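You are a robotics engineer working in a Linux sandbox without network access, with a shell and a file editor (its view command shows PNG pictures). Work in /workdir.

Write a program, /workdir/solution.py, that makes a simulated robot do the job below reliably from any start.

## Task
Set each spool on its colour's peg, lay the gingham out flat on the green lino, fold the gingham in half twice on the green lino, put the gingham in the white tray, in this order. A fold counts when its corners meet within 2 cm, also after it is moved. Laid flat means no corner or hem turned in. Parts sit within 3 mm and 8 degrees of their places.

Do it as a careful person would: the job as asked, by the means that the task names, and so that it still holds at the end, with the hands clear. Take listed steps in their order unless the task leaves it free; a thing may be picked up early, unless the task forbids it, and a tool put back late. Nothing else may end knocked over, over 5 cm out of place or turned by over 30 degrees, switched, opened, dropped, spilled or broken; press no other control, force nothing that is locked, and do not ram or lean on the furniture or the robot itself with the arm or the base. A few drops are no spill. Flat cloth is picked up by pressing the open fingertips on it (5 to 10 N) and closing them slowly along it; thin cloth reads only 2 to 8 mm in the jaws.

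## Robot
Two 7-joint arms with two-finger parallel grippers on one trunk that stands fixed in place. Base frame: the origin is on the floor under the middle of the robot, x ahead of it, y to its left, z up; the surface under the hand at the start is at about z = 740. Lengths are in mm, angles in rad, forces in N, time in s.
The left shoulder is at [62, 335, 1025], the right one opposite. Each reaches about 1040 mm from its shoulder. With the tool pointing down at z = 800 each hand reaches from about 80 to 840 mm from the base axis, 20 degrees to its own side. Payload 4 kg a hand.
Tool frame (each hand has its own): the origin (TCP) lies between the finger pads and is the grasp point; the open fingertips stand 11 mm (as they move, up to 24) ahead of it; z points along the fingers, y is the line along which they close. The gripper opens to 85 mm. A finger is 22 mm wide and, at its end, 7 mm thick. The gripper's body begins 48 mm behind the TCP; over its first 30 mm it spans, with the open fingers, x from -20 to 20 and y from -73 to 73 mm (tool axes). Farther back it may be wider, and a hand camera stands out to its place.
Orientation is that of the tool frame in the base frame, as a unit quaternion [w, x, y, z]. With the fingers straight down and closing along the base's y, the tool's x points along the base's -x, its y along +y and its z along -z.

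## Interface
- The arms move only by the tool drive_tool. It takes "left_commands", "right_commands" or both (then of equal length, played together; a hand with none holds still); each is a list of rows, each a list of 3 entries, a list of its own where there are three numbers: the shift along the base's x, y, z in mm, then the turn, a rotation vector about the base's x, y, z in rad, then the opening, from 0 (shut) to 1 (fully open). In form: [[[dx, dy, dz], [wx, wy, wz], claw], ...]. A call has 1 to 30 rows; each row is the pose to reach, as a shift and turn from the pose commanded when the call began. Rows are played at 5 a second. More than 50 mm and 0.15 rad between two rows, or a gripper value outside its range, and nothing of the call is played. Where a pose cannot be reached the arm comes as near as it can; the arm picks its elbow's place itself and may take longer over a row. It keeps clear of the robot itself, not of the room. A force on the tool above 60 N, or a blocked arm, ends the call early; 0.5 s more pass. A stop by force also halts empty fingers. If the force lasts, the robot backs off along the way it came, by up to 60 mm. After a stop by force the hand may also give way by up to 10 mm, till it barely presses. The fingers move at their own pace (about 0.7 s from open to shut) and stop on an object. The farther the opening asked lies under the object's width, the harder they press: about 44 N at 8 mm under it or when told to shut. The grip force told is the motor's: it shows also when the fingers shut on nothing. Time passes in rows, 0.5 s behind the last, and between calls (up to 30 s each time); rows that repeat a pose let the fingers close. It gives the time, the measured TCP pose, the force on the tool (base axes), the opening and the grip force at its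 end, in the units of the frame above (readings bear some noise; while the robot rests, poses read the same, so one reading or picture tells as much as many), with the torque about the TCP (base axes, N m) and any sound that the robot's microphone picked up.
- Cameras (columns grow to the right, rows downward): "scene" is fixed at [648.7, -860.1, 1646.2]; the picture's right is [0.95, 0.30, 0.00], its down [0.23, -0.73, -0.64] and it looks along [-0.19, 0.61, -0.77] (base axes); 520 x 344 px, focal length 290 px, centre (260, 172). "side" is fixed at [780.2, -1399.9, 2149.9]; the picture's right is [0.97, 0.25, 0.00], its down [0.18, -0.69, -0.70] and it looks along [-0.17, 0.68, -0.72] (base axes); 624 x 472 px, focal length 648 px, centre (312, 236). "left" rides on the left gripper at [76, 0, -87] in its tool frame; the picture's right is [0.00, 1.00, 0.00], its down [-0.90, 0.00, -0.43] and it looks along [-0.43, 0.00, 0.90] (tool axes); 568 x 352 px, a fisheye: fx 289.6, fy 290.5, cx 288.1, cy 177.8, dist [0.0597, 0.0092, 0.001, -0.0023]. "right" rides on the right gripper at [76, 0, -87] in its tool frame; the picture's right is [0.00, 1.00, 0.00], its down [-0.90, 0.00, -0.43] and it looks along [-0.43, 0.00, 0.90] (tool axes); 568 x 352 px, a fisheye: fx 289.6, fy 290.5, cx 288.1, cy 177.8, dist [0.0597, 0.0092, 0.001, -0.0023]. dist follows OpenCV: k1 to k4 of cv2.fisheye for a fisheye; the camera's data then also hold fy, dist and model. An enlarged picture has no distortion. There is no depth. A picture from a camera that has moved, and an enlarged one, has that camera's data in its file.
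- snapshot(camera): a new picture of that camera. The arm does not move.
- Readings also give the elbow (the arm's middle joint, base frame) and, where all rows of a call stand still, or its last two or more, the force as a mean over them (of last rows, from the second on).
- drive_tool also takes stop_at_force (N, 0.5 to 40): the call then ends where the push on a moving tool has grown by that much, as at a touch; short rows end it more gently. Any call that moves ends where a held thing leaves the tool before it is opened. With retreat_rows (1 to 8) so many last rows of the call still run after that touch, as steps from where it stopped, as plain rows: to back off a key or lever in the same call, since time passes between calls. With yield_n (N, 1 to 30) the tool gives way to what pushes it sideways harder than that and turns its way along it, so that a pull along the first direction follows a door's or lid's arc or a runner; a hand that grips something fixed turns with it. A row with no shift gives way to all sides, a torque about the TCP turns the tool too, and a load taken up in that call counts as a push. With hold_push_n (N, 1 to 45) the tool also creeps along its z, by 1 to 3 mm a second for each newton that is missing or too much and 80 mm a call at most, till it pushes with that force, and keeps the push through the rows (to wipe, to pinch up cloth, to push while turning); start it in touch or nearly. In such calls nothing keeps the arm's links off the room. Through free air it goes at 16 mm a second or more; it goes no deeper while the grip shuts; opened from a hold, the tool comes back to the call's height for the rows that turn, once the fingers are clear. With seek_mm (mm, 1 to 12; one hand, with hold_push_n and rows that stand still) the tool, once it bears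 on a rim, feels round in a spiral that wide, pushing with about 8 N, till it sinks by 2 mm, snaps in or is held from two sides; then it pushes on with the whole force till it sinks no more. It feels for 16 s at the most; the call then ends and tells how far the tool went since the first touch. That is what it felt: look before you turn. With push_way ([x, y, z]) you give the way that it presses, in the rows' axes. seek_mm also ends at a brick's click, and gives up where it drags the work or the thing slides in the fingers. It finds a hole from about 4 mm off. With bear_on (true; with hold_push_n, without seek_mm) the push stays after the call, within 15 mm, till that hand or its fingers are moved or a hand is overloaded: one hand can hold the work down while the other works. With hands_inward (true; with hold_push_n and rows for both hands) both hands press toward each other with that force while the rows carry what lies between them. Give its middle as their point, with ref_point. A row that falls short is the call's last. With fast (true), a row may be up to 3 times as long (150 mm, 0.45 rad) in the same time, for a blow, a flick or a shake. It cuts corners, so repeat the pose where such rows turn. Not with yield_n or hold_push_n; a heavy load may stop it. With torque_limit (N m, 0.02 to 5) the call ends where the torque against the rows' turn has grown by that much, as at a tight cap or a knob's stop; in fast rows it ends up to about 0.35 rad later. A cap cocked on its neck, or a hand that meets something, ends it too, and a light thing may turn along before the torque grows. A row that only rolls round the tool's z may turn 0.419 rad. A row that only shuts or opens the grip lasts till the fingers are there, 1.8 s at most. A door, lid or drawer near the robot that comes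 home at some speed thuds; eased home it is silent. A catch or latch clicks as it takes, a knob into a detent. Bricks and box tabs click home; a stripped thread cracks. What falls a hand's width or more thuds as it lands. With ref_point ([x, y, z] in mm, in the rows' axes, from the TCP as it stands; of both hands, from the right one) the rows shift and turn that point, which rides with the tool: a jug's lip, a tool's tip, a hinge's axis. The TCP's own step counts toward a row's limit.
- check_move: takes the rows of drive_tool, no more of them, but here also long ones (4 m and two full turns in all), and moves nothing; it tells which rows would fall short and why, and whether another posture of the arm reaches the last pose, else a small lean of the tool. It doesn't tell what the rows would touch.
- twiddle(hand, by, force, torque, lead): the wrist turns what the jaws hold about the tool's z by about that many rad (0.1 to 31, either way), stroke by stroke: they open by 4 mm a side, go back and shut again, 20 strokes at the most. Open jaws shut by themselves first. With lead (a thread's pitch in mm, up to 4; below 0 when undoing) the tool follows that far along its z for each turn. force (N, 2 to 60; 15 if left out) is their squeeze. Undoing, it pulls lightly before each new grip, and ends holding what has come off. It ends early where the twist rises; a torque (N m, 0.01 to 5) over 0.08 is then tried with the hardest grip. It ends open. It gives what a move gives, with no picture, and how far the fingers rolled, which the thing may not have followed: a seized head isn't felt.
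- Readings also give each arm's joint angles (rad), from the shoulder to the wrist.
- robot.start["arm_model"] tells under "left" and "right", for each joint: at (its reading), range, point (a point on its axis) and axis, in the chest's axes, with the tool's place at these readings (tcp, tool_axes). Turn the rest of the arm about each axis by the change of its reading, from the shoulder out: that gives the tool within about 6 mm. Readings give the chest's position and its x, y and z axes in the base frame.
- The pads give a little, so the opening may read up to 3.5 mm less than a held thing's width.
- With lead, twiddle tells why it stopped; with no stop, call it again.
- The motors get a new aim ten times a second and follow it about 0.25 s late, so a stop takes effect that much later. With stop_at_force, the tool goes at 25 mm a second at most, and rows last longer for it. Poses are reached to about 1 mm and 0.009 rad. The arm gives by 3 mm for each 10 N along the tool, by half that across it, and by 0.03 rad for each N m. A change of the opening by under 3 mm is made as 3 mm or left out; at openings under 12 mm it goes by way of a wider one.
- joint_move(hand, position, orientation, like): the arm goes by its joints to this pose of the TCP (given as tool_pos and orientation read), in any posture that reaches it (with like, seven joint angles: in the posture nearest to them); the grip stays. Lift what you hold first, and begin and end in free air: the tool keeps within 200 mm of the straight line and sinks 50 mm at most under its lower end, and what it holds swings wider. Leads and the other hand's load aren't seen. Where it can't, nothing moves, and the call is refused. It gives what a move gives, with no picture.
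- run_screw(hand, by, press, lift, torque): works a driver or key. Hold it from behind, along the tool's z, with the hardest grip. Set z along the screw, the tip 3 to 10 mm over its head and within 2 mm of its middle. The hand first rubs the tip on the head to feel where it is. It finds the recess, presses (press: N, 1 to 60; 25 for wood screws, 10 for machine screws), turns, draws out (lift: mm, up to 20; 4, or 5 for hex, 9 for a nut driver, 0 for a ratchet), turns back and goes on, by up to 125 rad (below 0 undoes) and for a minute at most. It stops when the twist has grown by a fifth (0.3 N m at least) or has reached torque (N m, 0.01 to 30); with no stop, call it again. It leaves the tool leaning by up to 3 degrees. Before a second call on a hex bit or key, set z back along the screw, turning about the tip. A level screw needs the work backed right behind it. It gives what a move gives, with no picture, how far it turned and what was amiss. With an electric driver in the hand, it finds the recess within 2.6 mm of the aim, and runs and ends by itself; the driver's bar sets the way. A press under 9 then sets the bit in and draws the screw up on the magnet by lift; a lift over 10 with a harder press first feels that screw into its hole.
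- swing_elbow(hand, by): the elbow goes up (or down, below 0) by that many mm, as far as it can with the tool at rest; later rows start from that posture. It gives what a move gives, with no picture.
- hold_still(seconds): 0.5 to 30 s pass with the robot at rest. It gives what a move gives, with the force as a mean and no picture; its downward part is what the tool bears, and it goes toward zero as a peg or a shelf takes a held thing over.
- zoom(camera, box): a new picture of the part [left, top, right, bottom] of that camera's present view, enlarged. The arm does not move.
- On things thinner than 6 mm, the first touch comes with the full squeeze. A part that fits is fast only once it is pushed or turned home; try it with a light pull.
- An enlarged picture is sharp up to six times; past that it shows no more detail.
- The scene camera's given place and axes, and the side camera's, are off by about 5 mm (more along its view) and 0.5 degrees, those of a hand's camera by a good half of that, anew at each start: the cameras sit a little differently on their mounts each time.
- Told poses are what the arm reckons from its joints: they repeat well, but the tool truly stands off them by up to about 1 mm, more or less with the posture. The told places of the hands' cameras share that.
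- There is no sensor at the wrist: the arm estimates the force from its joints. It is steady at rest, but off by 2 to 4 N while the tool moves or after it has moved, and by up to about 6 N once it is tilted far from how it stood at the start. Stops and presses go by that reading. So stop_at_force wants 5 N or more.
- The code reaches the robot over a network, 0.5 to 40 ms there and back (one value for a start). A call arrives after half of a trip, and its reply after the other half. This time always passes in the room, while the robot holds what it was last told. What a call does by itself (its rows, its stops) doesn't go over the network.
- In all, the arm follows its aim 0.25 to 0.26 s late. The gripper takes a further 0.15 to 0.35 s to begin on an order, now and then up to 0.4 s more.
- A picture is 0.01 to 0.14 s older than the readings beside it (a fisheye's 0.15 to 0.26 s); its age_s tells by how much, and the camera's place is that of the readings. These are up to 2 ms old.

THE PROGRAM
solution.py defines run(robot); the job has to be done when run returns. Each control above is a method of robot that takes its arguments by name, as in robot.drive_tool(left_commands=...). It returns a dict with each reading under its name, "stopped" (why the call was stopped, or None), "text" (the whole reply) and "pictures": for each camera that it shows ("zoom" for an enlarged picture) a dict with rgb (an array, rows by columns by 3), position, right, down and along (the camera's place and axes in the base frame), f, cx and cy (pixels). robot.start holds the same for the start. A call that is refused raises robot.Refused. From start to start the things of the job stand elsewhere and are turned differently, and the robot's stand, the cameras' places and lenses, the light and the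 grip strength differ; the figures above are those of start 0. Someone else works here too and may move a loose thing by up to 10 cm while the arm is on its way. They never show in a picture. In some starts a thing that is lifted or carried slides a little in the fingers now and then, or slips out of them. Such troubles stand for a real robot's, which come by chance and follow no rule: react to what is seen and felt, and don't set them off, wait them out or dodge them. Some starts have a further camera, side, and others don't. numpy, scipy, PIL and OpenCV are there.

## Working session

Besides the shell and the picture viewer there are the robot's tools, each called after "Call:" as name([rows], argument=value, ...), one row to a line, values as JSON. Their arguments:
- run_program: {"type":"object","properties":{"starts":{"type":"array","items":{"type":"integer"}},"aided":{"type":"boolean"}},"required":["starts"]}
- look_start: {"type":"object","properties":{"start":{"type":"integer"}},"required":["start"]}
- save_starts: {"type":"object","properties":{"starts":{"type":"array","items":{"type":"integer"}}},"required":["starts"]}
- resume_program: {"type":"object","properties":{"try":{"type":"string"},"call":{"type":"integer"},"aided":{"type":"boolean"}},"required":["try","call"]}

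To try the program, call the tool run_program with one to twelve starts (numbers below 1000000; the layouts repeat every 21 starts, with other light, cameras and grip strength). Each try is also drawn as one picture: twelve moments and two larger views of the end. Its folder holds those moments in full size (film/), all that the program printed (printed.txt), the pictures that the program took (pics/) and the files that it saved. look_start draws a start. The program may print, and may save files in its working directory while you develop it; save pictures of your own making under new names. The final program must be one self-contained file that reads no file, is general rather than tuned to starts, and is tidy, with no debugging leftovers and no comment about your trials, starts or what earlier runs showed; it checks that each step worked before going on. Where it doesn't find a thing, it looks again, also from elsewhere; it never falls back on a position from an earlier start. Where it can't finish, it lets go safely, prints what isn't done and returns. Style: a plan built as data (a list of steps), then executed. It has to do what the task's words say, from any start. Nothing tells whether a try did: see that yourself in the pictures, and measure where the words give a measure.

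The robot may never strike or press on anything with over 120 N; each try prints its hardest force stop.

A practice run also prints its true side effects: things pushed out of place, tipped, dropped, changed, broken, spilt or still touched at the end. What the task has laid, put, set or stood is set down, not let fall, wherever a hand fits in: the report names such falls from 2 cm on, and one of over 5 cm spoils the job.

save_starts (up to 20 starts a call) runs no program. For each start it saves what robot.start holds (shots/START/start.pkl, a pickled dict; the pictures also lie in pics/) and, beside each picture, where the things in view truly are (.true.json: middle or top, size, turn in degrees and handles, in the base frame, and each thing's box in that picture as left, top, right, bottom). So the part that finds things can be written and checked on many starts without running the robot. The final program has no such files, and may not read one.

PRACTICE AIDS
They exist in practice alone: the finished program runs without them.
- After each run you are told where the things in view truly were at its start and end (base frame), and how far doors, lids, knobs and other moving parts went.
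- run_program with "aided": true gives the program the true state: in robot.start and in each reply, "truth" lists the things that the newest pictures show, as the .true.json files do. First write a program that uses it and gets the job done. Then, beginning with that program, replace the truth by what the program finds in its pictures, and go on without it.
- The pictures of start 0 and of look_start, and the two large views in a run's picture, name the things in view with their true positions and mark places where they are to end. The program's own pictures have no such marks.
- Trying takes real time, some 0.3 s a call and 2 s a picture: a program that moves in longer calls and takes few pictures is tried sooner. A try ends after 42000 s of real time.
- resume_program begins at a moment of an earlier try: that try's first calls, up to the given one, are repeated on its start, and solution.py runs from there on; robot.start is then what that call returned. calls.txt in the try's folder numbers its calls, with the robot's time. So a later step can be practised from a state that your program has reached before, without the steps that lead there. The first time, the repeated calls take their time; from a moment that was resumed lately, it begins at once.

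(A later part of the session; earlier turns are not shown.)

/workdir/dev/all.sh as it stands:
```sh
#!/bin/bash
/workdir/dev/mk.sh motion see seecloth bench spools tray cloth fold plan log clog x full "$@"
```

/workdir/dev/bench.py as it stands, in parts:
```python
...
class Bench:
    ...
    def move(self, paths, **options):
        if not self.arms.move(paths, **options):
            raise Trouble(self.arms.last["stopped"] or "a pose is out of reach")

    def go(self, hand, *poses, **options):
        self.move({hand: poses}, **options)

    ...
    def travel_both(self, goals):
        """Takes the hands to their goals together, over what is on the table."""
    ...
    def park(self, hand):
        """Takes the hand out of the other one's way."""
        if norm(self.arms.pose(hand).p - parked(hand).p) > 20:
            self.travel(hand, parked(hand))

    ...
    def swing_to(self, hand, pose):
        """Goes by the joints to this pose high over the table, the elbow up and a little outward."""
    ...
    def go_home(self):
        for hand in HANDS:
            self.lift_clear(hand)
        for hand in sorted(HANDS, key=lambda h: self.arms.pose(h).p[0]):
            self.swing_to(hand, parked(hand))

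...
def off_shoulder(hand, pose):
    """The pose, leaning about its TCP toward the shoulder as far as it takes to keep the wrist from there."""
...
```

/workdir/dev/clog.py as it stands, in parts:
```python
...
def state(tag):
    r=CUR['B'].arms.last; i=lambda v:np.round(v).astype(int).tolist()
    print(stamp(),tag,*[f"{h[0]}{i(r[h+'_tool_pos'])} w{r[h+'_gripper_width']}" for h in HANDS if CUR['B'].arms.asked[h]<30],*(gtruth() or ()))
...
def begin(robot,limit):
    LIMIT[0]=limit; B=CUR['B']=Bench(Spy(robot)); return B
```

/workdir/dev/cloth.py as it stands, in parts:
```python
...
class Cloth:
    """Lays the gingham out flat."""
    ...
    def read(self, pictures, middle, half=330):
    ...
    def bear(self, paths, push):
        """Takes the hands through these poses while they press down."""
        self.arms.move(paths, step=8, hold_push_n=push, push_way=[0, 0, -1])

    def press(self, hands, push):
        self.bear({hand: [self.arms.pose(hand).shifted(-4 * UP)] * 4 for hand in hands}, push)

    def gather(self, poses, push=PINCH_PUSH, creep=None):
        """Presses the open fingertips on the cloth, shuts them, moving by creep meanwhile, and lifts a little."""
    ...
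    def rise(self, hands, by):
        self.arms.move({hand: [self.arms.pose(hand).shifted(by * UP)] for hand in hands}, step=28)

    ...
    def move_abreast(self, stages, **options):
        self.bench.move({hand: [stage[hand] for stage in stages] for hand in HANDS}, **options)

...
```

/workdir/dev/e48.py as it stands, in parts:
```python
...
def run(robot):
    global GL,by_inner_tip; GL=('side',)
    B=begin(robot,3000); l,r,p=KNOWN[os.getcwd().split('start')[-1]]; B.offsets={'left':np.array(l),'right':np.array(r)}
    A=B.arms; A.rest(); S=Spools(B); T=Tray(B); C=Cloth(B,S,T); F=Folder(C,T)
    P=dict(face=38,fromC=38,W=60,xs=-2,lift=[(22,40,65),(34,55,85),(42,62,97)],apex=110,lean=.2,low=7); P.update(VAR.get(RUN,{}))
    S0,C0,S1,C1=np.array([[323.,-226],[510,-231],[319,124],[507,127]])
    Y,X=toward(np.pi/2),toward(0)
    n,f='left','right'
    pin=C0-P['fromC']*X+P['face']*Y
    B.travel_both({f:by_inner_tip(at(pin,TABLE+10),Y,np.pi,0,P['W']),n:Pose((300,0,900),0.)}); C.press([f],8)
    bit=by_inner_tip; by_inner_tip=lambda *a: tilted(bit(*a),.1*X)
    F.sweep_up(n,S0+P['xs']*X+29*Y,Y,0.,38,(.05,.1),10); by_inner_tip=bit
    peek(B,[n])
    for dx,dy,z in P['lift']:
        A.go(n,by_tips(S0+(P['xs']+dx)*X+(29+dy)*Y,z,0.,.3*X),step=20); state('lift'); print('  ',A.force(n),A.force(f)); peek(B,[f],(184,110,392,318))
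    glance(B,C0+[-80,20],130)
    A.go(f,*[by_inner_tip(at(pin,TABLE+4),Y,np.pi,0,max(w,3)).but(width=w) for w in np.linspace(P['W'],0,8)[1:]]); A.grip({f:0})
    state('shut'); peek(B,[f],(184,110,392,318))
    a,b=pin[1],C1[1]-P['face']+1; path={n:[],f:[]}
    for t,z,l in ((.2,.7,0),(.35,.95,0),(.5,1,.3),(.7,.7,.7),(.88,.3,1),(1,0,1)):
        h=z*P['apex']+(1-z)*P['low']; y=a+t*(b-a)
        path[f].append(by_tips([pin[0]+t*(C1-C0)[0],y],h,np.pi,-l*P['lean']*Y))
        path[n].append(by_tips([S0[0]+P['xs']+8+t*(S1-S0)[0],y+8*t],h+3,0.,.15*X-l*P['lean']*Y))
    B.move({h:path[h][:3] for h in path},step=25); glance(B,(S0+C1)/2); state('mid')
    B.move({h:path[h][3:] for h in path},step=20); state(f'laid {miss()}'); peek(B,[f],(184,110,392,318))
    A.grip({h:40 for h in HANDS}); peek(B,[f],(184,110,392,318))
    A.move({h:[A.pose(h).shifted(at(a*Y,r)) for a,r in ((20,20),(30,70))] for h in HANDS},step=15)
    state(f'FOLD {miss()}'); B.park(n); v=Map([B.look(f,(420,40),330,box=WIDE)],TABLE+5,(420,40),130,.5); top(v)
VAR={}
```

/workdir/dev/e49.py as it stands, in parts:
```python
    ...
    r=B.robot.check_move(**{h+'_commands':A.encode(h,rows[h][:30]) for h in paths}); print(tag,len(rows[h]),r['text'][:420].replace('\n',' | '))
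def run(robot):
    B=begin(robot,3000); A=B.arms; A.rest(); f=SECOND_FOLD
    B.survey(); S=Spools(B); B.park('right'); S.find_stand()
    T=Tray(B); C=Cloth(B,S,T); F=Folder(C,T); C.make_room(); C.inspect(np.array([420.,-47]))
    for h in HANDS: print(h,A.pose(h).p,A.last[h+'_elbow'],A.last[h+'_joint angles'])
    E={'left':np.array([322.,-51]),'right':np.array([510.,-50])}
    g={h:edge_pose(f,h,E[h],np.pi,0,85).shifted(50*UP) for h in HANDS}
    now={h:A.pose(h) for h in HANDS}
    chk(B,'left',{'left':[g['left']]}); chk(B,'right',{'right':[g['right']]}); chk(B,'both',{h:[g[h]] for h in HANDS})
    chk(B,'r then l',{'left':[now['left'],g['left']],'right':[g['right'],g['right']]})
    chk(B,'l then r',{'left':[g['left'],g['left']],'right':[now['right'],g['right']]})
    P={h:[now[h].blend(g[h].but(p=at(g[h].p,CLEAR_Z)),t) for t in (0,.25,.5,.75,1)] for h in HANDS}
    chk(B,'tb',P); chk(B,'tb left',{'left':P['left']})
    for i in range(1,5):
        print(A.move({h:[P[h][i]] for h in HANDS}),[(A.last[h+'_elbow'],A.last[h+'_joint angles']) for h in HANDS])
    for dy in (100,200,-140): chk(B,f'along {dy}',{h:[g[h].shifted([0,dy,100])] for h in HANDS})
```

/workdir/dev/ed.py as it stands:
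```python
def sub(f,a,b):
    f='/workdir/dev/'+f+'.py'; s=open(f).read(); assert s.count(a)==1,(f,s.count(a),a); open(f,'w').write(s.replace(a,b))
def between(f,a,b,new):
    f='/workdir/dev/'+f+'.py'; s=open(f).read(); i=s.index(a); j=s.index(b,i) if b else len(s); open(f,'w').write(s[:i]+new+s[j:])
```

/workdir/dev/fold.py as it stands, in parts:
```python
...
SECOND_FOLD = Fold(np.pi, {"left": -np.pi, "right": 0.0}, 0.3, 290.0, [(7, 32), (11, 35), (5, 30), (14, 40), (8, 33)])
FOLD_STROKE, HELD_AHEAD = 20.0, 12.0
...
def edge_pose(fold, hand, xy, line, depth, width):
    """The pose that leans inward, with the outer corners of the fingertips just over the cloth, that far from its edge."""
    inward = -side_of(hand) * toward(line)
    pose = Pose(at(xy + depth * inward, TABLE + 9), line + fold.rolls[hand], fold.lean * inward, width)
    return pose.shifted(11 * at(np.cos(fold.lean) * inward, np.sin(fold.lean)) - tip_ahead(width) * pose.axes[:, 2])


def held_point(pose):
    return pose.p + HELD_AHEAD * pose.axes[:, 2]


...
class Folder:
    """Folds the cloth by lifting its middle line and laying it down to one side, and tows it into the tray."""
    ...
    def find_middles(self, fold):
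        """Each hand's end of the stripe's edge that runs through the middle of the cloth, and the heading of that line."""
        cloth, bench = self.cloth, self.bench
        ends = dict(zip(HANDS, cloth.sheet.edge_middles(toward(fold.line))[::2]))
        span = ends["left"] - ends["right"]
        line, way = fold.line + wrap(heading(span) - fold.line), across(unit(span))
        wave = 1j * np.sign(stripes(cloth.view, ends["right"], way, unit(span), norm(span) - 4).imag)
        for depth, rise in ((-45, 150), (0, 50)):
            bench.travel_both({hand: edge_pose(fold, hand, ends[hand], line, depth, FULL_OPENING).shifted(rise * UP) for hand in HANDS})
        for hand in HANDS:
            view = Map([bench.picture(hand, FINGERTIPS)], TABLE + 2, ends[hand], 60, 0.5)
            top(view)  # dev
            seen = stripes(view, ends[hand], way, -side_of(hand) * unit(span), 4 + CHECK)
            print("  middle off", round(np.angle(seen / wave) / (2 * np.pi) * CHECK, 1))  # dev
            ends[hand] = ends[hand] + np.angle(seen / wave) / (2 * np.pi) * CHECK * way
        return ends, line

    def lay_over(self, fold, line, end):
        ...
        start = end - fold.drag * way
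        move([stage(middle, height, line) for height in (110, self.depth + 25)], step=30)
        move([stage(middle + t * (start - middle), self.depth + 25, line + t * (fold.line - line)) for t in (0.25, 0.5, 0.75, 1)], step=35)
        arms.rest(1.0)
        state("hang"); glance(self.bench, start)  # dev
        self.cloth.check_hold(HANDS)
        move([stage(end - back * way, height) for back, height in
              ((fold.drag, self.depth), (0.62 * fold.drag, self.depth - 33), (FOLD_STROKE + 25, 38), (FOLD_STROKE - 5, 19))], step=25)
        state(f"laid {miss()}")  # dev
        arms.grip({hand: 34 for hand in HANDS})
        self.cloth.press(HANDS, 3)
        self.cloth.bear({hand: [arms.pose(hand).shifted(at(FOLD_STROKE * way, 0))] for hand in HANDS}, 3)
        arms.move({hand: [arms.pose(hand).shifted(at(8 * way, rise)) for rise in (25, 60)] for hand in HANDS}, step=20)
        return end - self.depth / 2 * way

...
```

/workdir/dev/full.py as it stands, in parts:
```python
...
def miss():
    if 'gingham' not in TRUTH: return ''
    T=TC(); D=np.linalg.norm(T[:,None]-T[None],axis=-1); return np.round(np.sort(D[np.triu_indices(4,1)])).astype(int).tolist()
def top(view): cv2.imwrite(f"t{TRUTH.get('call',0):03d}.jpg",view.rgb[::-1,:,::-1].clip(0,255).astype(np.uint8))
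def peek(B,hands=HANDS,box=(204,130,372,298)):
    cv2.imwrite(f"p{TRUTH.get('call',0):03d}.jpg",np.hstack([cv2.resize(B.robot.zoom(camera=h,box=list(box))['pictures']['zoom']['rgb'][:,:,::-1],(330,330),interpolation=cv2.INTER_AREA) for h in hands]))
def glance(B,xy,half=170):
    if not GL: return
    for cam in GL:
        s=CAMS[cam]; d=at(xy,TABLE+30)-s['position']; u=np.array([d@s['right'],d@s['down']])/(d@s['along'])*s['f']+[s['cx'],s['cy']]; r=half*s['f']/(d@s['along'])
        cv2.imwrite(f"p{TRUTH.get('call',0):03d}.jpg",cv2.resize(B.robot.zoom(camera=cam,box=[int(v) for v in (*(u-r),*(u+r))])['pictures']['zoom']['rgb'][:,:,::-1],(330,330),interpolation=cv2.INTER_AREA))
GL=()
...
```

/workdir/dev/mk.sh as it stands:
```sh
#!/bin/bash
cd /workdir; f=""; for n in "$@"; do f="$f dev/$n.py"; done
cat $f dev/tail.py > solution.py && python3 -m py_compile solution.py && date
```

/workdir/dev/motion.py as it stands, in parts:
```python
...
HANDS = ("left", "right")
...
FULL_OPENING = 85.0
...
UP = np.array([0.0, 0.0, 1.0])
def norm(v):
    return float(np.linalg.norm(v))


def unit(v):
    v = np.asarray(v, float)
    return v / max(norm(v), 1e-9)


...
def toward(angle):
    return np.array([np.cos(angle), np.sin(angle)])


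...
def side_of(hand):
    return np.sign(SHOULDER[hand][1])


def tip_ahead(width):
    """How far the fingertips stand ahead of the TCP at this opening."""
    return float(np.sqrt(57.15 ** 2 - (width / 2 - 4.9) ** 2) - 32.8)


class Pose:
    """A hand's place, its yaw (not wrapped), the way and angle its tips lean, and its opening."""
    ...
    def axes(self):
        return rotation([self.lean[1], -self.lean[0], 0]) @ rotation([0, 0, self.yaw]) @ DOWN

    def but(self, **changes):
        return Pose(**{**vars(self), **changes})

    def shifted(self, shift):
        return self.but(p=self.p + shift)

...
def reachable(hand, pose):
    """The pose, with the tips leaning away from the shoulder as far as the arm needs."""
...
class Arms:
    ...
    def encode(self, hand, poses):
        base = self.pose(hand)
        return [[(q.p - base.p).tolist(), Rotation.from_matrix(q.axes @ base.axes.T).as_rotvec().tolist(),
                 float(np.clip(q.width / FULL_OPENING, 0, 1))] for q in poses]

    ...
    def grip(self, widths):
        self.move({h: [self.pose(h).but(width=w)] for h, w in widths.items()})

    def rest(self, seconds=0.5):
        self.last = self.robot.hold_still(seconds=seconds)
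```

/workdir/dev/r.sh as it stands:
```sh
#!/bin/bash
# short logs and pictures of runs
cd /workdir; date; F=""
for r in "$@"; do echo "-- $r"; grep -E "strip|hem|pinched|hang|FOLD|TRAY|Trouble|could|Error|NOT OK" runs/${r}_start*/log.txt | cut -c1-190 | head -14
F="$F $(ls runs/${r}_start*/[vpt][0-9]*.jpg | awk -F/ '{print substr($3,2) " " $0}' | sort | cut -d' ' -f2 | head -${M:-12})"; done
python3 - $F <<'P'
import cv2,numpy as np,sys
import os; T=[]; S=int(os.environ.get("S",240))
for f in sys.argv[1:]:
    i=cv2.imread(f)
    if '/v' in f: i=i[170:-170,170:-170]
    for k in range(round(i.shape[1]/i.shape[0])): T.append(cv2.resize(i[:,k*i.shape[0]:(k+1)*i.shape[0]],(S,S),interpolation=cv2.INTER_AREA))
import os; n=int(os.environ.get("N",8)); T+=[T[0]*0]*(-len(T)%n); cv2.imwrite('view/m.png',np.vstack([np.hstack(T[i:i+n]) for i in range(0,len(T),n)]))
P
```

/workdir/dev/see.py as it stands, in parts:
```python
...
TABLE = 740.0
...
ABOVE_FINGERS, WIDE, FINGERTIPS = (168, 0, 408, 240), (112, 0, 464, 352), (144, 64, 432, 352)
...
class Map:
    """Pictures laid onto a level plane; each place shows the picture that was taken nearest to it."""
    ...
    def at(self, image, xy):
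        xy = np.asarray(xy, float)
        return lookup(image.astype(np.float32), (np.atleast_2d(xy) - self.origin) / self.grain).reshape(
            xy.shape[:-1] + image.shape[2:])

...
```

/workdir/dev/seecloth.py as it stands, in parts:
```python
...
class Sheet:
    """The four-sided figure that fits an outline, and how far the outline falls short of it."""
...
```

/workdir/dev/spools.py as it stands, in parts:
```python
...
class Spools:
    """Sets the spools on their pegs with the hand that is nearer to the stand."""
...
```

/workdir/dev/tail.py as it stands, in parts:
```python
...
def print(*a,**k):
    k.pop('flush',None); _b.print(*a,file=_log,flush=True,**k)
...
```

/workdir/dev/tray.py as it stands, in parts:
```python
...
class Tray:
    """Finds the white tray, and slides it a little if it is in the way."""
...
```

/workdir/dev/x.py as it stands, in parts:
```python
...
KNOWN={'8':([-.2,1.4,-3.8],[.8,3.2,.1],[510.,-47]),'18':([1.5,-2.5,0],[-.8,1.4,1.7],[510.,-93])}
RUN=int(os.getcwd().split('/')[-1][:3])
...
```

Call:
resume_program(try="106_start8", call=164)

```text
start 8: the program ran to its end; ended at 384 s after 48 calls; force stops 0; side effects: none; picture: runs/115_start8/film.png
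truly, at the start (base frame, mm): red linen spool middle [493.0, 207.0, 769.0], turned -90.0 degrees; green linen spool middle [641.0, 231.0, 769.0], turned -14.0 degrees; blue linen spool middle [373.0, 207.0, 769.0], turned -90.0 degrees; yellow linen spool middle [433.0, 207.0, 769.0], turned -90.0 degrees; black linen spool middle [553.0, 207.0, 769.0], turned -90.0 degrees; gingham middle [778.0, 235.0, 759.0], its own corners [[781.0, 200.0, 742.0], [794.0, 108.0, 756.0], [798.0, 100.0, 763.0], [672.0, 289.0, 741.0]], 27% lying open; green lino top [590.0, -85.0, 740.0], turned -90.0 degrees; fabric tray top [476.0, -430.0, 744.0], turned -73.0 degrees; thread stand middle [493.0, 295.0, 772.0], turned -90.0 degrees; thread board middle [493.0, 255.0, 744.0], turned -90.0 degrees; white tray middle [476.0, -430.0, 755.0], turned -73.0 degrees; yellow painting t-shirt middle [766.0, -410.0, 775.0], its own corners (two of the hem, then the upper outer ends) [[847.0, -415.0, 742.0], [771.0, -433.0, 741.0], [750.0, -312.0, 741.0], [827.0, -483.0, 743.0]], the middle of its top edge [674.0, -357.0, 742.0], 17% lying open
truly, at the end (base frame, mm): red linen spool middle [493.0, 207.0, 769.0], turned -90.0 degrees; green linen spool middle [672.0, 236.0, 754.0], turned -90.0 degrees; blue linen spool middle [373.0, 207.0, 769.0], turned -90.0 degrees; yellow linen spool middle [433.0, 207.0, 769.0], turned -90.0 degrees; black linen spool middle [553.0, 207.0, 769.0], turned -90.0 degrees; gingham middle [422.0, -52.0, 743.0], its own corners [[506.0, 129.0, 742.0], [507.0, -230.0, 741.0], [511.0, -232.0, 742.0], [508.0, 122.0, 748.0]], 50% lying open; green lino top [590.0, -85.0, 740.0], turned -90.0 degrees; fabric tray top [476.0, -430.0, 744.0], turned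 -73.0 degrees; thread board middle [493.0, 255.0, 744.0], turned -90.0 degrees; thread stand middle [493.0, 295.0, 772.0], turned -90.0 degrees; white tray middle [476.0, -430.0, 755.0], turned -73.0 degrees
```

```bash
cd /workdir; cut -c1-560 runs/115_start8/log.txt | grep -v "^  File\|^    " | tail -n +4 | head -40
```

```text
left [ 419.4  120.1 1106.7] [137.0, 331.0, 1438.0] [0.068, 0.188, -0.354, 1.496, -0.164, 1.37, 1.178]
right [ 420.2 -214.6 1107. ] [108.2, -278.2, 1439.9] [0.949, 0.155, 0.998, 1.587, -0.374, 1.489, 1.649]
left 13 every row is in reach
right 13 every row is in reach
both 13 every row is in reach
r then l 26 left hand would fall short: row 16, 17, 18, 19, 20, 21, 22, 23, 24, 25, 26 (row 16: the arm would meet the other arm; short by 26.0 mm and 0.122 rad; another posture of the arm reaches the last pose)
l then r 26 every row is in reach
tb 17 every row is in reach
tb left 17 every row is in reach
True [([136.9, 322.2, 1438.1], [0.183, 0.192, -0.45, 1.686, -0.023, 1.114, 1.347]), ([157.1, -199.9, 1413.1], [0.983, 0.38, 1.056, 1.583, -0.504, 1.471, 1.312])]
True [([164.0, 299.1, 1431.0], [0.347, 0.267, -0.52, 1.812, 0.202, 0.913, 1.41]), ([204.2, -129.9, 1366.1], [0.981, 0.611, 1.077, 1.524, -0.644, 1.499, 0.948])]
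True [([196.0, 250.0, 1415.3], [0.567, 0.391, -0.517, 1.887, 0.501, 0.794, 1.377]), ([248.9, -76.9, 1304.1], [0.956, 0.834, 1.061, 1.389, -0.761, 1.567, 0.522])]
[45 t384]   NOT OK {'left': (array([329., -51., 865.]), 0.0, array([ 0.3, -0. ]), array([350., -12., 919.]), 0.36, [0.592, 0.408, -0.511, 1.888, 0.529, 0.787, 1.372]), 'right': (array([503., -50., 865.]), 3.14, array([-0.3,  0. ]), array([487., -82., 911.]), 3.44, [0.84, 0.792, 0.784, 1.339, -0.616, 1.484, 0.279])} None ['left hand out of reach, approached as far as the arm can: row 1 (row 1: the arm would meet the other arm; short by 11.0 mm and 0.052 rad)']
False [([199.9, 244.0, 1412.0], [0.592, 0.408, -0.511, 1.888, 0.529, 0.787, 1.372]), ([267.1, -110.0, 1316.8], [0.84, 0.792, 0.784, 1.339, -0.616, 1.484, 0.279])]
along 100 3 every row is in reach
along 200 6 right hand would fall short: row 6 (row 6: joint 4, 6 at its end (1 is at the shoulder); short by 7.0 mm and 0.017 rad; no clear posture reaches the last pose from here; it does with the tool turned by [0.175, -0.192, -0.052] rad about the base axes)
along -140 5 left hand would fall short: row 3, 4, 5 (row 3: the arm would meet the robot's body; short by 24.0 mm and 0.052 rad; no clear posture reaches the last pose from here; it does with the tool turned by [-0.244, 0.0, -0.07] rad about the base axes)
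```

```bash
cd /workdir && python3 - <<'E'
exec(open('dev/ed.py').read())
sub('fold','''        for depth, rise in ((-45, 150), (0, 50)):
            bench.travel_both({hand: edge_pose(fold, hand, ends[hand], line, depth, FULL_OPENING).shifted(rise * UP) for hand in HANDS})
''','''        over = {hand: edge_pose(fold, hand, ends[hand], line, 0, FULL_OPENING).shifted(50 * UP) for hand in HANDS}
        bench.park("left")
        for hand in reversed(HANDS):
            bench.swing_to(hand, reachable(hand, over[hand].shifted(at(45 * side_of(hand) * unit(span), 130))))
        bench.move({hand: [over[hand]] for hand in HANDS})
''')
s=open('dev/e49.py').read()
s=s[:s.index('def run')]+'''def run(robot):
    B=begin(robot,3000); A=B.arms; A.rest(); f=SECOND_FOLD
    def stage(xy,height):
        poses={}
        for hand in HANDS:
            outward = side_of(hand) * toward(np.pi)
            place = at(xy + 80 * outward, TABLE + height)
            pose = reachable(hand, Pose(place + HELD_AHEAD * UP, np.pi + f.rolls[hand], -f.lean * outward, 0))
            poses[hand] = off_shoulder(hand, pose.shifted(place - held_point(pose)))
        return poses
    for x,y0,ye in ((410,-155,-190),(465,-155,-190),(410,48,-133),(465,48,-107),(410,-60,-190)):
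        B.go_home()
        E={'left':np.array([x-93.,y0]),'right':np.array([x+93.,y0])}
        over={h:edge_pose(f,h,E[h],np.pi,0,85).shifted(50*UP) for h in HANDS}
        for hand in reversed(HANDS):
            B.swing_to(hand, reachable(hand, over[hand].shifted(at(45 * side_of(hand) * toward(np.pi), 130))))
        print((x,y0,ye),A.move({h:[over[h]] for h in HANDS}),[(np.round(A.last[h+'_elbow']).tolist(),A.last[h+'_joint angles']) for h in HANDS])
        S=[stage(np.array([x,y]),z) for y,z in ((y0,12),(y0,110),(y0,203),((y0+ye+290)/2,203),(ye+290,203),(ye+290,178),(ye+180,145),(ye+45,38),(ye-5,12))]
        now={h:A.pose(h) for h in HANDS}
        r=B.robot.check_move(**{h+'_commands':A.encode(h,[s[h] for s in S]) for h in HANDS}); print('   ',r['text'][:420].replace('\\n',' | '), [np.round(S[4][h].lean,2).tolist() for h in HANDS],[np.round(S[-1][h].lean,2).tolist() for h in HANDS])
'''
open('dev/e49.py','w').write(s)
E
dev/all.sh e49
```

```text
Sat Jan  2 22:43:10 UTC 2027
```

Call:
resume_program(try="106_start8", call=164)

```text
start 8: the program ran to its end; ended at 430 s after 40 calls; force stops 0; side effects: none; picture: runs/116_start8/film.png
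truly, at the start (base frame, mm): red linen spool middle [493.0, 207.0, 769.0], turned -90.0 degrees; green linen spool middle [641.0, 231.0, 769.0], turned -14.0 degrees; blue linen spool middle [373.0, 207.0, 769.0], turned -90.0 degrees; yellow linen spool middle [433.0, 207.0, 769.0], turned -90.0 degrees; black linen spool middle [553.0, 207.0, 769.0], turned -90.0 degrees; gingham middle [778.0, 235.0, 759.0], its own corners [[781.0, 200.0, 742.0], [794.0, 108.0, 756.0], [798.0, 100.0, 763.0], [672.0, 289.0, 741.0]], 27% lying open; green lino top [590.0, -85.0, 740.0], turned -90.0 degrees; fabric tray top [476.0, -430.0, 744.0], turned -73.0 degrees; thread stand middle [493.0, 295.0, 772.0], turned -90.0 degrees; thread board middle [493.0, 255.0, 744.0], turned -90.0 degrees; white tray middle [476.0, -430.0, 755.0], turned -73.0 degrees; yellow painting t-shirt middle [766.0, -410.0, 775.0], its own corners (two of the hem, then the upper outer ends) [[847.0, -415.0, 742.0], [771.0, -433.0, 741.0], [750.0, -312.0, 741.0], [827.0, -483.0, 743.0]], the middle of its top edge [674.0, -357.0, 742.0], 17% lying open
truly, at the end (base frame, mm): red linen spool middle [493.0, 207.0, 769.0], turned -90.0 degrees; green linen spool middle [672.0, 236.0, 754.0], turned -90.0 degrees; blue linen spool middle [373.0, 207.0, 769.0], turned -90.0 degrees; yellow linen spool middle [433.0, 207.0, 769.0], turned -90.0 degrees; black linen spool middle [553.0, 207.0, 769.0], turned -90.0 degrees; gingham middle [422.0, -52.0, 743.0], its own corners [[506.0, 129.0, 742.0], [507.0, -230.0, 741.0], [511.0, -232.0, 742.0], [508.0, 122.0, 748.0]], 50% lying open; green lino top [590.0, -85.0, 740.0], turned -90.0 degrees; fabric tray top [476.0, -430.0, 744.0], turned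 -73.0 degrees; thread board middle [493.0, 255.0, 744.0], turned -90.0 degrees; thread stand middle [493.0, 295.0, 772.0], turned -90.0 degrees; white tray middle [476.0, -430.0, 755.0], turned -73.0 degrees; yellow painting t-shirt middle [766.0, -410.0, 775.0], its own corners (two of the hem, then the upper outer ends) [[847.0, -415.0, 742.0], [771.0, -433.0, 741.0], [750.0, -312.0, 741.0], [827.0, -483.0, 743.0]], the middle of its top edge [674.0, -357.0, 742.0], 17% lying open
```

```bash
cd /workdir; cut -c1-460 runs/116_start8/log.txt | grep -v "^  File" | head -40
```

```text
(410, -155, -190) True [([327.0, 103.0, 1258.0], [0.726, 0.995, -0.934, 1.559, 1.194, 1.176, 1.101]), ([366.0, -261.0, 1305.0], [0.241, 0.843, -0.141, 1.419, 0.007, 1.166, -0.353])]
    every row is in reach [[0.3, -0.0], [-0.26, 0.04]] [[0.3, -0.0], [-0.3, 0.0]]
(465, -155, -190) True [([336.0, 116.0, 1260.0], [0.681, 0.991, -0.855, 1.48, 1.143, 1.124, 1.264]), ([386.0, -231.0, 1271.0], [0.311, 0.944, 0.044, 1.176, -0.122, 1.318, -0.227])]
    every row is in reach [[0.3, -0.0], [-0.14, 0.14]] [[0.3, -0.0], [-0.3, 0.0]]
[16 t369]   NOT OK {'left': (array([ 380., -154., 1000.]), 0.15, array([0., 0.]), array([ 380., -155.,  905.]), 0.04, [0.613, 0.892, -0.962, 1.33, 0.935, 1.285, 1.447])} None ['left hand out of reach, approached as far as the arm can: row 3 (row 3: the arm would meet the other arm; short by 24.0 mm and 0.052 rad)']
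[18 t372]   NOT OK {'left': (array([ 379., -155., 1000.]), 0.15, array([0., 0.]), array([ 379., -154.,  975.]), 0.1, [0.595, 0.866, -1.033, 1.124, 0.813, 1.489, 1.553])} None ['left hand out of reach, approached as far as the arm can: row 3 (row 3: the arm would meet the other arm; short by 25.0 mm and 0.105 rad)']
(410, 48, -133) True [([319.0, 239.0, 1344.0], [0.368, 0.723, -0.93, 2.196, 1.314, 0.862, 0.904]), ([360.0, -125.0, 1238.0], [0.614, 1.04, -0.012, 0.956, -0.168, 1.396, -0.571])]
    every row is in reach [[0.3, -0.0], [-0.18, 0.14]] [[0.3, -0.0], [-0.3, 0.0]]
(465, 48, -107) True [([383.0, 285.0, 1290.0], [0.168, 0.901, -1.133, 2.089, 1.405, 1.066, 1.028]), ([387.0, -121.0, 1187.0], [0.583, 1.175, 0.03, 0.648, -0.187, 1.573, -0.55])]
    every row is in reach [[0.3, -0.0], [-0.05, 0.26]] [[0.3, -0.0], [-0.3, 0.0]]
(410, -60, -190) True [([305.0, 161.0, 1322.0], [0.63, 0.798, -0.801, 1.888, 1.15, 0.925, 1.045]), ([373.0, -211.0, 1280.0], [0.379, 0.923, -0.187, 1.251, 0.002, 1.243, -0.51])]
    every row is in reach [[0.3, -0.0], [-0.26, 0.04]] [[0.3, -0.0], [-0.3, 0.0]]
```

```bash
cd /workdir; dev/all.sh e46
```

```text
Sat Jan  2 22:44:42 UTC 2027
```

Call:
resume_program(try="106_start8", call=164, aided=true)

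```text
start 8: the program ran to its end; ended at 480 s after 102 calls; force stops 0; side effects: none; picture: runs/117_start8/film.png
truly, at the start (base frame, mm): red linen spool middle [493.0, 207.0, 769.0], turned -90.0 degrees; green linen spool middle [641.0, 231.0, 769.0], turned -14.0 degrees; blue linen spool middle [373.0, 207.0, 769.0], turned -90.0 degrees; yellow linen spool middle [433.0, 207.0, 769.0], turned -90.0 degrees; black linen spool middle [553.0, 207.0, 769.0], turned -90.0 degrees; gingham middle [778.0, 235.0, 759.0], its own corners [[781.0, 200.0, 742.0], [794.0, 108.0, 756.0], [798.0, 100.0, 763.0], [672.0, 289.0, 741.0]], 27% lying open; green lino top [590.0, -85.0, 740.0], turned -90.0 degrees; fabric tray top [476.0, -430.0, 744.0], turned -73.0 degrees; thread stand middle [493.0, 295.0, 772.0], turned -90.0 degrees; thread board middle [493.0, 255.0, 744.0], turned -90.0 degrees; white tray middle [476.0, -430.0, 755.0], turned -73.0 degrees; yellow painting t-shirt middle [766.0, -410.0, 775.0], its own corners (two of the hem, then the upper outer ends) [[847.0, -415.0, 742.0], [771.0, -433.0, 741.0], [750.0, -312.0, 741.0], [827.0, -483.0, 743.0]], the middle of its top edge [674.0, -357.0, 742.0], 17% lying open
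truly, at the end (base frame, mm): red linen spool middle [493.0, 207.0, 769.0], turned -90.0 degrees; green linen spool middle [672.0, 236.0, 754.0], turned -90.0 degrees; blue linen spool middle [373.0, 207.0, 769.0], turned -90.0 degrees; yellow linen spool middle [433.0, 207.0, 769.0], turned -90.0 degrees; black linen spool middle [553.0, 207.0, 769.0], turned -90.0 degrees; gingham middle [435.0, -113.0, 745.0], its own corners [[506.0, -3.0, 742.0], [512.0, -21.0, 741.0], [531.0, -37.0, 741.0], [522.0, -35.0, 752.0]], 27% lying open; green lino top [590.0, -85.0, 740.0], turned -90.0 degrees; fabric tray top [476.0, -430.0, 744.0], turned -73.0 degrees; thread stand middle [493.0, 295.0, 772.0], turned -90.0 degrees; thread board middle [493.0, 255.0, 744.0], turned -90.0 degrees; white tray middle [476.0, -430.0, 755.0], turned -73.0 degrees
EXC
```

```bash
cd /workdir; cut -c1-260 runs/117_start8/log.txt | grep -v "^  File\|^    " | tail -n +4 | head -40; S=300 N=5 M=12 dev/r.sh 117 >/dev/null
```

```text
[34 t380] strip [192.8 362.3 189.9 348.1] [[506, 129, 742], [507, -230, 741], [511, -232, 742], [508, 122, 748]] 0.5
  middle off 0.3
  middle off 2.1
[46 t408] pinched l[335, -52, 789] w4.4 [[495, 126, 742], [497, -227, 741], [500, -229, 742], [496, 119, 749]] 0.48
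  under -0.16 -0.14 -0.11 -0.10 -0.09 -0.06 -0.07 -0.04 -0.01
[53 t416] pinched l[336, -52, 789] w4.4 r[506, -53, 790] w2.4 [[507, 114, 742], [508, -214, 741], [512, -213, 742], [508, 104, 749]] 0.45
  under 0.36 0.49 0.57 0.56 0.35 0.22 0.20 0.17 0.15
[64 t431] pinched l[336, -52, 789] w4.4 r[501, -53, 790] w2.8 [[500, 122, 742], [507, -216, 741], [516, -210, 741], [508, 103, 748]] 0.46
  under 0.31 0.31 0.31 0.31 0.31 0.27 0.18 0.15 0.16
[75 t443] pinched l[336, -52, 789] w4.4 r[507, -52, 790] w2.4 [[498, 124, 742], [514, -210, 741], [522, -204, 741], [510, 103, 747]] 0.45
  under 0.31 0.31 0.32 0.33 0.32 0.25 0.18 0.18 0.18
[86 t454] pinched l[336, -52, 789] w4.4 r[499, -53, 790] w3.2 [[505, 118, 741], [523, -199, 741], [529, -196, 741], [522, 85, 747]] 0.45
  under 0.23 0.16 -0.07 -0.11 0.11 0.22 0.24 0.24 0.25
[92 t461] hang l[345, 100, 954] w4.4 r[510, 100, 954] w3.2 [[520, 100, 753], [525, 86, 770], [537, 80, 781], [531, 116, 791]] 0.07
[94 t465] laid [15, 18, 21, 27, 37, 44] l[346, -176, 772] w5.2 r[510, -175, 771] w3.2 [[520, 1, 742], [524, -17, 741], [542, -37, 741], [533, -32, 752]] 0.25
[102 t480] FOLD deeper [ 7.8 33.2] broader [-0.7  5.8] flaw 20.1 miss [14, 19, 20, 25, 37, 42] [[506, -3, 742], [512, -21, 741], [531, -37, 741], [522, -35, 752]] 0.27
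Traceback (most recent call last):
<run_path>.Trouble: the corners do not meet
```

View /workdir/view/m.png

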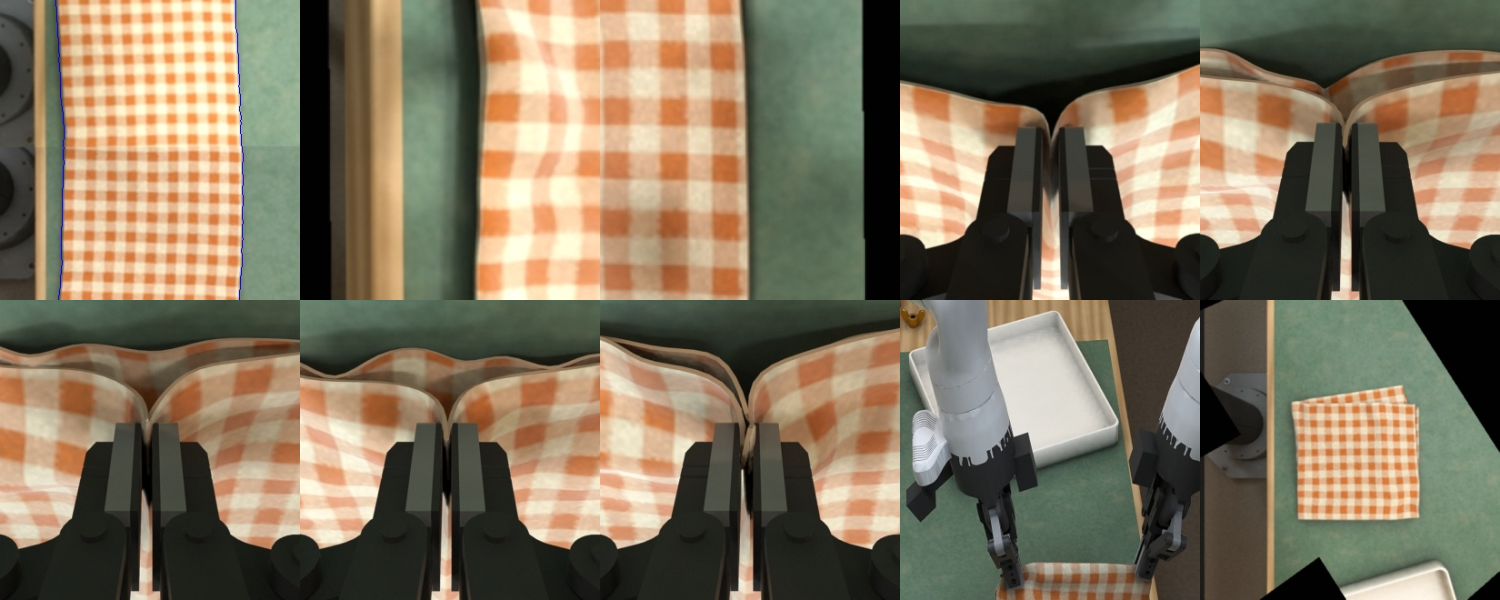

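```bash
cd /workdir
for r in runs/105_start*; do echo $r $(grep -A1 -E "pinched.*w.*w" $r/log.txt | grep -B1 under | grep pinched | sed -E 's/.*l\[[^]]*\] w([0-9.]+) r\[[^]]*\] w([0-9.]+).*/\1,\2/' | tr '\n' ' '); done
cat > dev/e50.py <<'E'
def run(robot):
    global GL; GL=('side',)
    B=begin(robot,3000); l,r,p=KNOWN[os.getcwd().split('start')[-1]]; B.offsets={'left':np.array(l),'right':np.array(r)}
    A=B.arms; A.rest(); S=Spools(B); T=Tray(B); C=Cloth(B,S,T); F=Folder(C,T); f=SECOND_FOLD
    P=dict(); P.update(VAR.get(RUN,{}))
    O,Q=np.array([320.,-52]),np.array([510.,-52.5]); X=toward(0)
    B.go_home(); ends={'left':O,'right':Q}
    over={h:edge_pose(f,h,ends[h],np.pi,0,85).shifted(50*UP) for h in HANDS}
    for hand in reversed(HANDS): B.swing_to(hand, reachable(hand, over[hand].shifted(at(45 * side_of(hand) * -X, 130))))
    C.gather({'left':edge_pose(f,'left',O,np.pi,7,32)},10)
    look=Pose(at(Q+[25,0],TABLE+70),np.pi,(-.6,0),85)
    B.go('right',reachable('right',look))
    base=A.pose('left')
    for h in (60,90,120):
        A.go('left',base.but(p=at(base.p[:2]+X*(175-np.sqrt(175**2-h*h)),TABLE+h+12)),step=15); A.rest(1.); state(f'lift {h}')
        peek(B,['right'],(160,20,416,276)); glance(B,(O+Q)/2,150)
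VAR={}
E
dev/all.sh e50
```

```text
runs/105_start136 2.4,4.4 2.4,4.4 2.4,4.4 2.0,3.6 2.4,3.6 3.6,3.6
runs/105_start137 2.7,2.3 2.7,3.6 2.7,10.1
runs/105_start138
runs/105_start139 3.6,3.2 2.5,1.4 3.2,1.4
runs/105_start140 2.3,2.0 2.3,3.3 2.0,3.3 2.6,3.3 2.3,2.0
runs/105_start141 1.6,2.0
runs/105_start142 5.0,4.0
runs/105_start143 5.2,2.1 5.2,3.1
runs/105_start144 4.4,2.4
runs/105_start145
runs/105_start146 3.3,2.7 3.3,3.6 3.3,7.5 4.5,5.1
runs/105_start147
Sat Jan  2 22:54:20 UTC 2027
```

Call:
resume_program(try="106_start8", call=164, aided=true)

```text
start 8: the program ran to its end; ended at 364 s after 22 calls; force stops 0; side effects: cover fabric is still touched; picture: runs/118_start8/film.png
truly, at the start (base frame, mm): red linen spool middle [493.0, 207.0, 769.0], turned -90.0 degrees; green linen spool middle [641.0, 231.0, 769.0], turned -14.0 degrees; blue linen spool middle [373.0, 207.0, 769.0], turned -90.0 degrees; yellow linen spool middle [433.0, 207.0, 769.0], turned -90.0 degrees; black linen spool middle [553.0, 207.0, 769.0], turned -90.0 degrees; gingham middle [778.0, 235.0, 759.0], its own corners [[781.0, 200.0, 742.0], [794.0, 108.0, 756.0], [798.0, 100.0, 763.0], [672.0, 289.0, 741.0]], 27% lying open; green lino top [590.0, -85.0, 740.0], turned -90.0 degrees; fabric tray top [476.0, -430.0, 744.0], turned -73.0 degrees; thread stand middle [493.0, 295.0, 772.0], turned -90.0 degrees; thread board middle [493.0, 255.0, 744.0], turned -90.0 degrees; white tray middle [476.0, -430.0, 755.0], turned -73.0 degrees; yellow painting t-shirt middle [766.0, -410.0, 775.0], its own corners (two of the hem, then the upper outer ends) [[847.0, -415.0, 742.0], [771.0, -433.0, 741.0], [750.0, -312.0, 741.0], [827.0, -483.0, 743.0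]], the middle of its top edge [674.0, -357.0, 742.0], 17% lying open
truly, at the end (base frame, mm): red linen spool middle [493.0, 207.0, 769.0], turned -90.0 degrees; green linen spool middle [672.0, 236.0, 754.0], turned -90.0 degrees; blue linen spool middle [373.0, 207.0, 769.0], turned -90.0 degrees; yellow linen spool middle [433.0, 207.0, 769.0], turned -90.0 degrees; black linen spool middle [553.0, 207.0, 769.0], turned -90.0 degrees; gingham middle [424.0, -50.0, 768.0], its own corners [[467.0, 118.0, 742.0], [467.0, -216.0, 741.0], [468.0, -218.0, 742.0], [471.0, 111.0, 748.0]], 38% lying open; green lino top [590.0, -85.0, 740.0], turned -90.0 degrees; fabric tray top [476.0, -430.0, 744.0], turned -73.0 degrees; thread board middle [493.0, 255.0, 744.0], turned -90.0 degrees; thread stand middle [493.0, 295.0, 772.0], turned -90.0 degrees; white tray middle [476.0, -430.0, 755.0], turned -73.0 degrees; yellow painting t-shirt middle [766.0, -410.0, 775.0], its own corners (two of the hem, then the upper outer ends) [[847.0, -415.0, 742.0], [771.0, -433.0, 741.0], [750.0, -312.0, 741.0], [827.0, -483.0, 743.0]], the middle of its top edge [674.0, -357.0, 742.0], 17% lying open
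```

```bash
cd /workdir; cut -c1-260 runs/118_start8/log.txt | grep -v "^  File\|^    " | head -40; S=330 N=4 M=12 dev/r.sh 118 >/dev/null
```

```text
[9 t355] pinched l[331, -52, 789] w4.0 [[498, 127, 742], [497, -228, 741], [500, -230, 743], [499, 120, 748]] 0.48
[12 t358] lift 60 l[341, -51, 812] w4.0 [[494, 127, 742], [493, -228, 741], [495, -230, 743], [495, 120, 748]] 0.46
[16 t361] lift 90 l[355, -52, 842] w4.0 [[481, 124, 742], [483, -225, 741], [485, -227, 742], [484, 117, 748]] 0.43
[20 t364] lift 120 l[378, -51, 872] w4.0 [[467, 118, 742], [467, -216, 741], [468, -218, 742], [471, 111, 748]] 0.38
```

View /workdir/view/m.png

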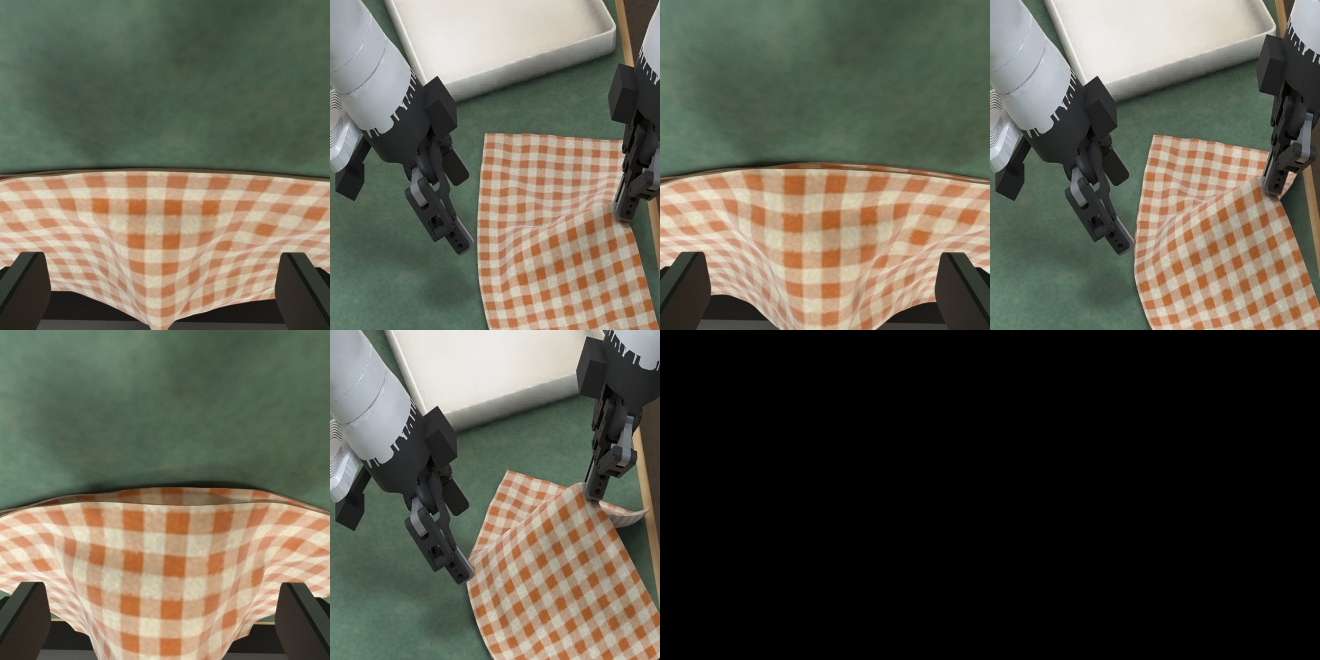

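```bash
cd /workdir && cat > dev/e51.py <<'E'
def run(robot):
    global GL,held_point; GL=('side',)
    B=begin(robot,3000); l,r,p=KNOWN[os.getcwd().split('start')[-1]]; B.offsets={'left':np.array(l),'right':np.array(r)}
    A=B.arms; A.rest(); S=Spools(B); T=Tray(B); C=Cloth(B,S,T); F=Folder(C,T); f=SECOND_FOLD
    P=dict(mode='double',w1=32,w2=58,d=9,dy=0,push=10,h=110,s=110,deep=30,lean=.5,drop=10); P.update(VAR.get(RUN,{})); print(P)
    O,Q=np.array([320.,-52]),np.array([510.,-52.5+P['dy']]); X=toward(0)
    C.sheet=Sheet(np.vstack([np.linspace(a,b,200) for a,b in zip(*[np.roll([[321,-226],[511,-231],[510,128],[319,124]],k,0) for k in (0,-1)])]))
    B.go_home(); ends={'left':O,'right':Q}
    over={h:edge_pose(f,h,ends[h],np.pi,0,85).shifted(50*UP) for h in HANDS}
    for hand in reversed(HANDS): B.swing_to(hand, reachable(hand, over[hand].shifted(at(45 * side_of(hand) * -X, 130))))
    C.gather({'left':edge_pose(f,'left',O,np.pi,7,32)},10); h='right'; box=(184,100,392,308)
    if P['mode']=='double':
        B.travel_both({h:edge_pose(f,h,Q,np.pi,P['d'],P['w1'])}); C.press([h],P['push']); C.bear({h:[A.pose(h).but(width=0)]},P['push']); state('seed'); peek(B,[h],box)
        wide=edge_pose(f,h,Q,np.pi,P['d'],P['w2'])
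        A.go(h,A.pose(h).shifted(5*UP)); A.grip({h:P['w2']}); A.go(h,wide); peek(B,[h],box)
        C.press([h],P['push']); C.bear({h:[A.pose(h).but(width=0)]},P['push']); C.rise([h],18); state('pinched'); peek(B,[h],box)
    else:
        base=A.pose('left'); H=P['h']; run_=np.sqrt(175**2-H*H)
        A.go('left',base.but(p=at(base.p[:2]+X*(175-run_),TABLE+H+12)),step=15); top_=held_point(A.pose('left'))
        way=np.array([run_,0,-H])/175; n=np.array([H,0,run_])/175
        spot=top_+(P['s']-15)*way; spot[1]=Q[1]
        g=Pose(spot,np.pi,(-P['lean'],0),85); z=g.axes[:,2]; g=g.shifted((P['deep']-tip_ahead(0))*z)
        B.go(h,g.shifted(-70*z),g.shifted(-30*z),g,step=20); peek(B,[h],(140,56,436,352)); glance(B,(O+Q)/2,150)
        A.go(h,*[g.but(width=w) for w in np.linspace(85,0,10)[1:]]); A.grip({h:0}); state('pinched'); peek(B,[h],box); glance(B,(O+Q)/2,150)
    left,right=(held_point(A.pose(k)) for k in HANDS); drop={'left':0,'right':P['drop']}
    gap=np.sqrt(norm(left-right+drop['right']*np.array([0,0,-1 if P['mode']!='double' else 0]))**2); mid=(left+right)[:2]/2; print('gap',gap)
    def stage(xy,z):
        o={}
        for k in HANDS:
            out=side_of(k)*-X; place=at(xy+gap/2*out,TABLE+max(z-drop[k],min(z,19)))
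            pose=reachable(k,Pose(place+12*UP,np.pi+f.rolls[k],-.3*out,0)); o[k]=pose.shifted(place-held_point(pose))
        return o
    x=335+gap/2; end=np.array([x,-190.]); Y=toward(np.pi/2)
    C.move_abreast([stage(mid,120),stage(mid,203),stage(end+290*Y,203)],step=30); A.rest(1.); state(f'hang {miss()}'); peek(B,[h],(140,20,436,316)); glance(B,end+290*Y,200)
    C.move_abreast([stage(end+b*Y,z) for b,z in ((290,178),(180,145),(45,38),(15,19))],step=25); state(f'laid {miss()}'); peek(B,[h],box)
    A.grip({k:34 for k in HANDS}); C.press(HANDS,3); C.bear({k:[A.pose(k).shifted([0,-20,0])] for k in HANDS},3)
    A.move({k:[A.pose(k).shifted([0,-8,z]) for z in (25,60)] for k in HANDS},step=20); state(f'FOLD {miss()}')
    B.park('left'); top(Map([B.look('right',(420,-100),330,box=WIDE)],TABLE+5,(420,-100),140,.5))
VAR={119:dict(),120:dict(mode='cone',drop=25)}
E
dev/all.sh e51
```

```text
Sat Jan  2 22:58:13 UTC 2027
```

Call:
resume_program(try="106_start8", call=164, aided=true)

```text
start 8: the program ran to its end; ended at 399 s after 35 calls; force stops 0; side effects: none; picture: runs/119_start8/film.png
truly, at the start (base frame, mm): red linen spool middle [493.0, 207.0, 769.0], turned -90.0 degrees; green linen spool middle [641.0, 231.0, 769.0], turned -14.0 degrees; blue linen spool middle [373.0, 207.0, 769.0], turned -90.0 degrees; yellow linen spool middle [433.0, 207.0, 769.0], turned -90.0 degrees; black linen spool middle [553.0, 207.0, 769.0], turned -90.0 degrees; gingham middle [778.0, 235.0, 759.0], its own corners [[781.0, 200.0, 742.0], [794.0, 108.0, 756.0], [798.0, 100.0, 763.0], [672.0, 289.0, 741.0]], 27% lying open; green lino top [590.0, -85.0, 740.0], turned -90.0 degrees; fabric tray top [476.0, -430.0, 744.0], turned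 -73.0 degrees; thread stand middle [493.0, 295.0, 772.0], turned -90.0 degrees; thread board middle [493.0, 255.0, 744.0], turned -90.0 degrees; white tray middle [476.0, -430.0, 755.0], turned -73.0 degrees; yellow painting t-shirt middle [766.0, -410.0, 775.0], its own corners (two of the hem, then the upper outer ends) [[847.0, -415.0, 742.0], [771.0, -433.0, 741.0], [750.0, -312.0, 741.0], [827.0, -483.0, 743.0]], the middle of its top edge [674.0, -357.0, 742.0], 17% lying open
truly, at the end (base frame, mm): red linen spool middle [493.0, 207.0, 769.0], turned -90.0 degrees; green linen spool middle [672.0, 236.0, 754.0], turned -90.0 degrees; blue linen spool middle [373.0, 207.0, 769.0], turned -90.0 degrees; yellow linen spool middle [433.0, 207.0, 769.0], turned -90.0 degrees; black linen spool middle [553.0, 207.0, 769.0], turned -90.0 degrees; gingham middle [426.0, -115.0, 744.0], its own corners [[509.0, -15.0, 742.0], [516.0, -35.0, 743.0], [521.0, -40.0, 741.0], [513.0, -34.0, 751.0]], 27% lying open; green lino top [590.0, -85.0, 740.0], turned -90.0 degrees; fabric tray top [476.0, -430.0, 744.0], turned -73.0 degrees; thread stand middle [493.0, 295.0, 772.0], turned -90.0 degrees; white tray middle [476.0, -430.0, 755.0], turned -73.0 degrees; thread board middle [493.0, 255.0, 744.0], turned -90.0 degrees
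```

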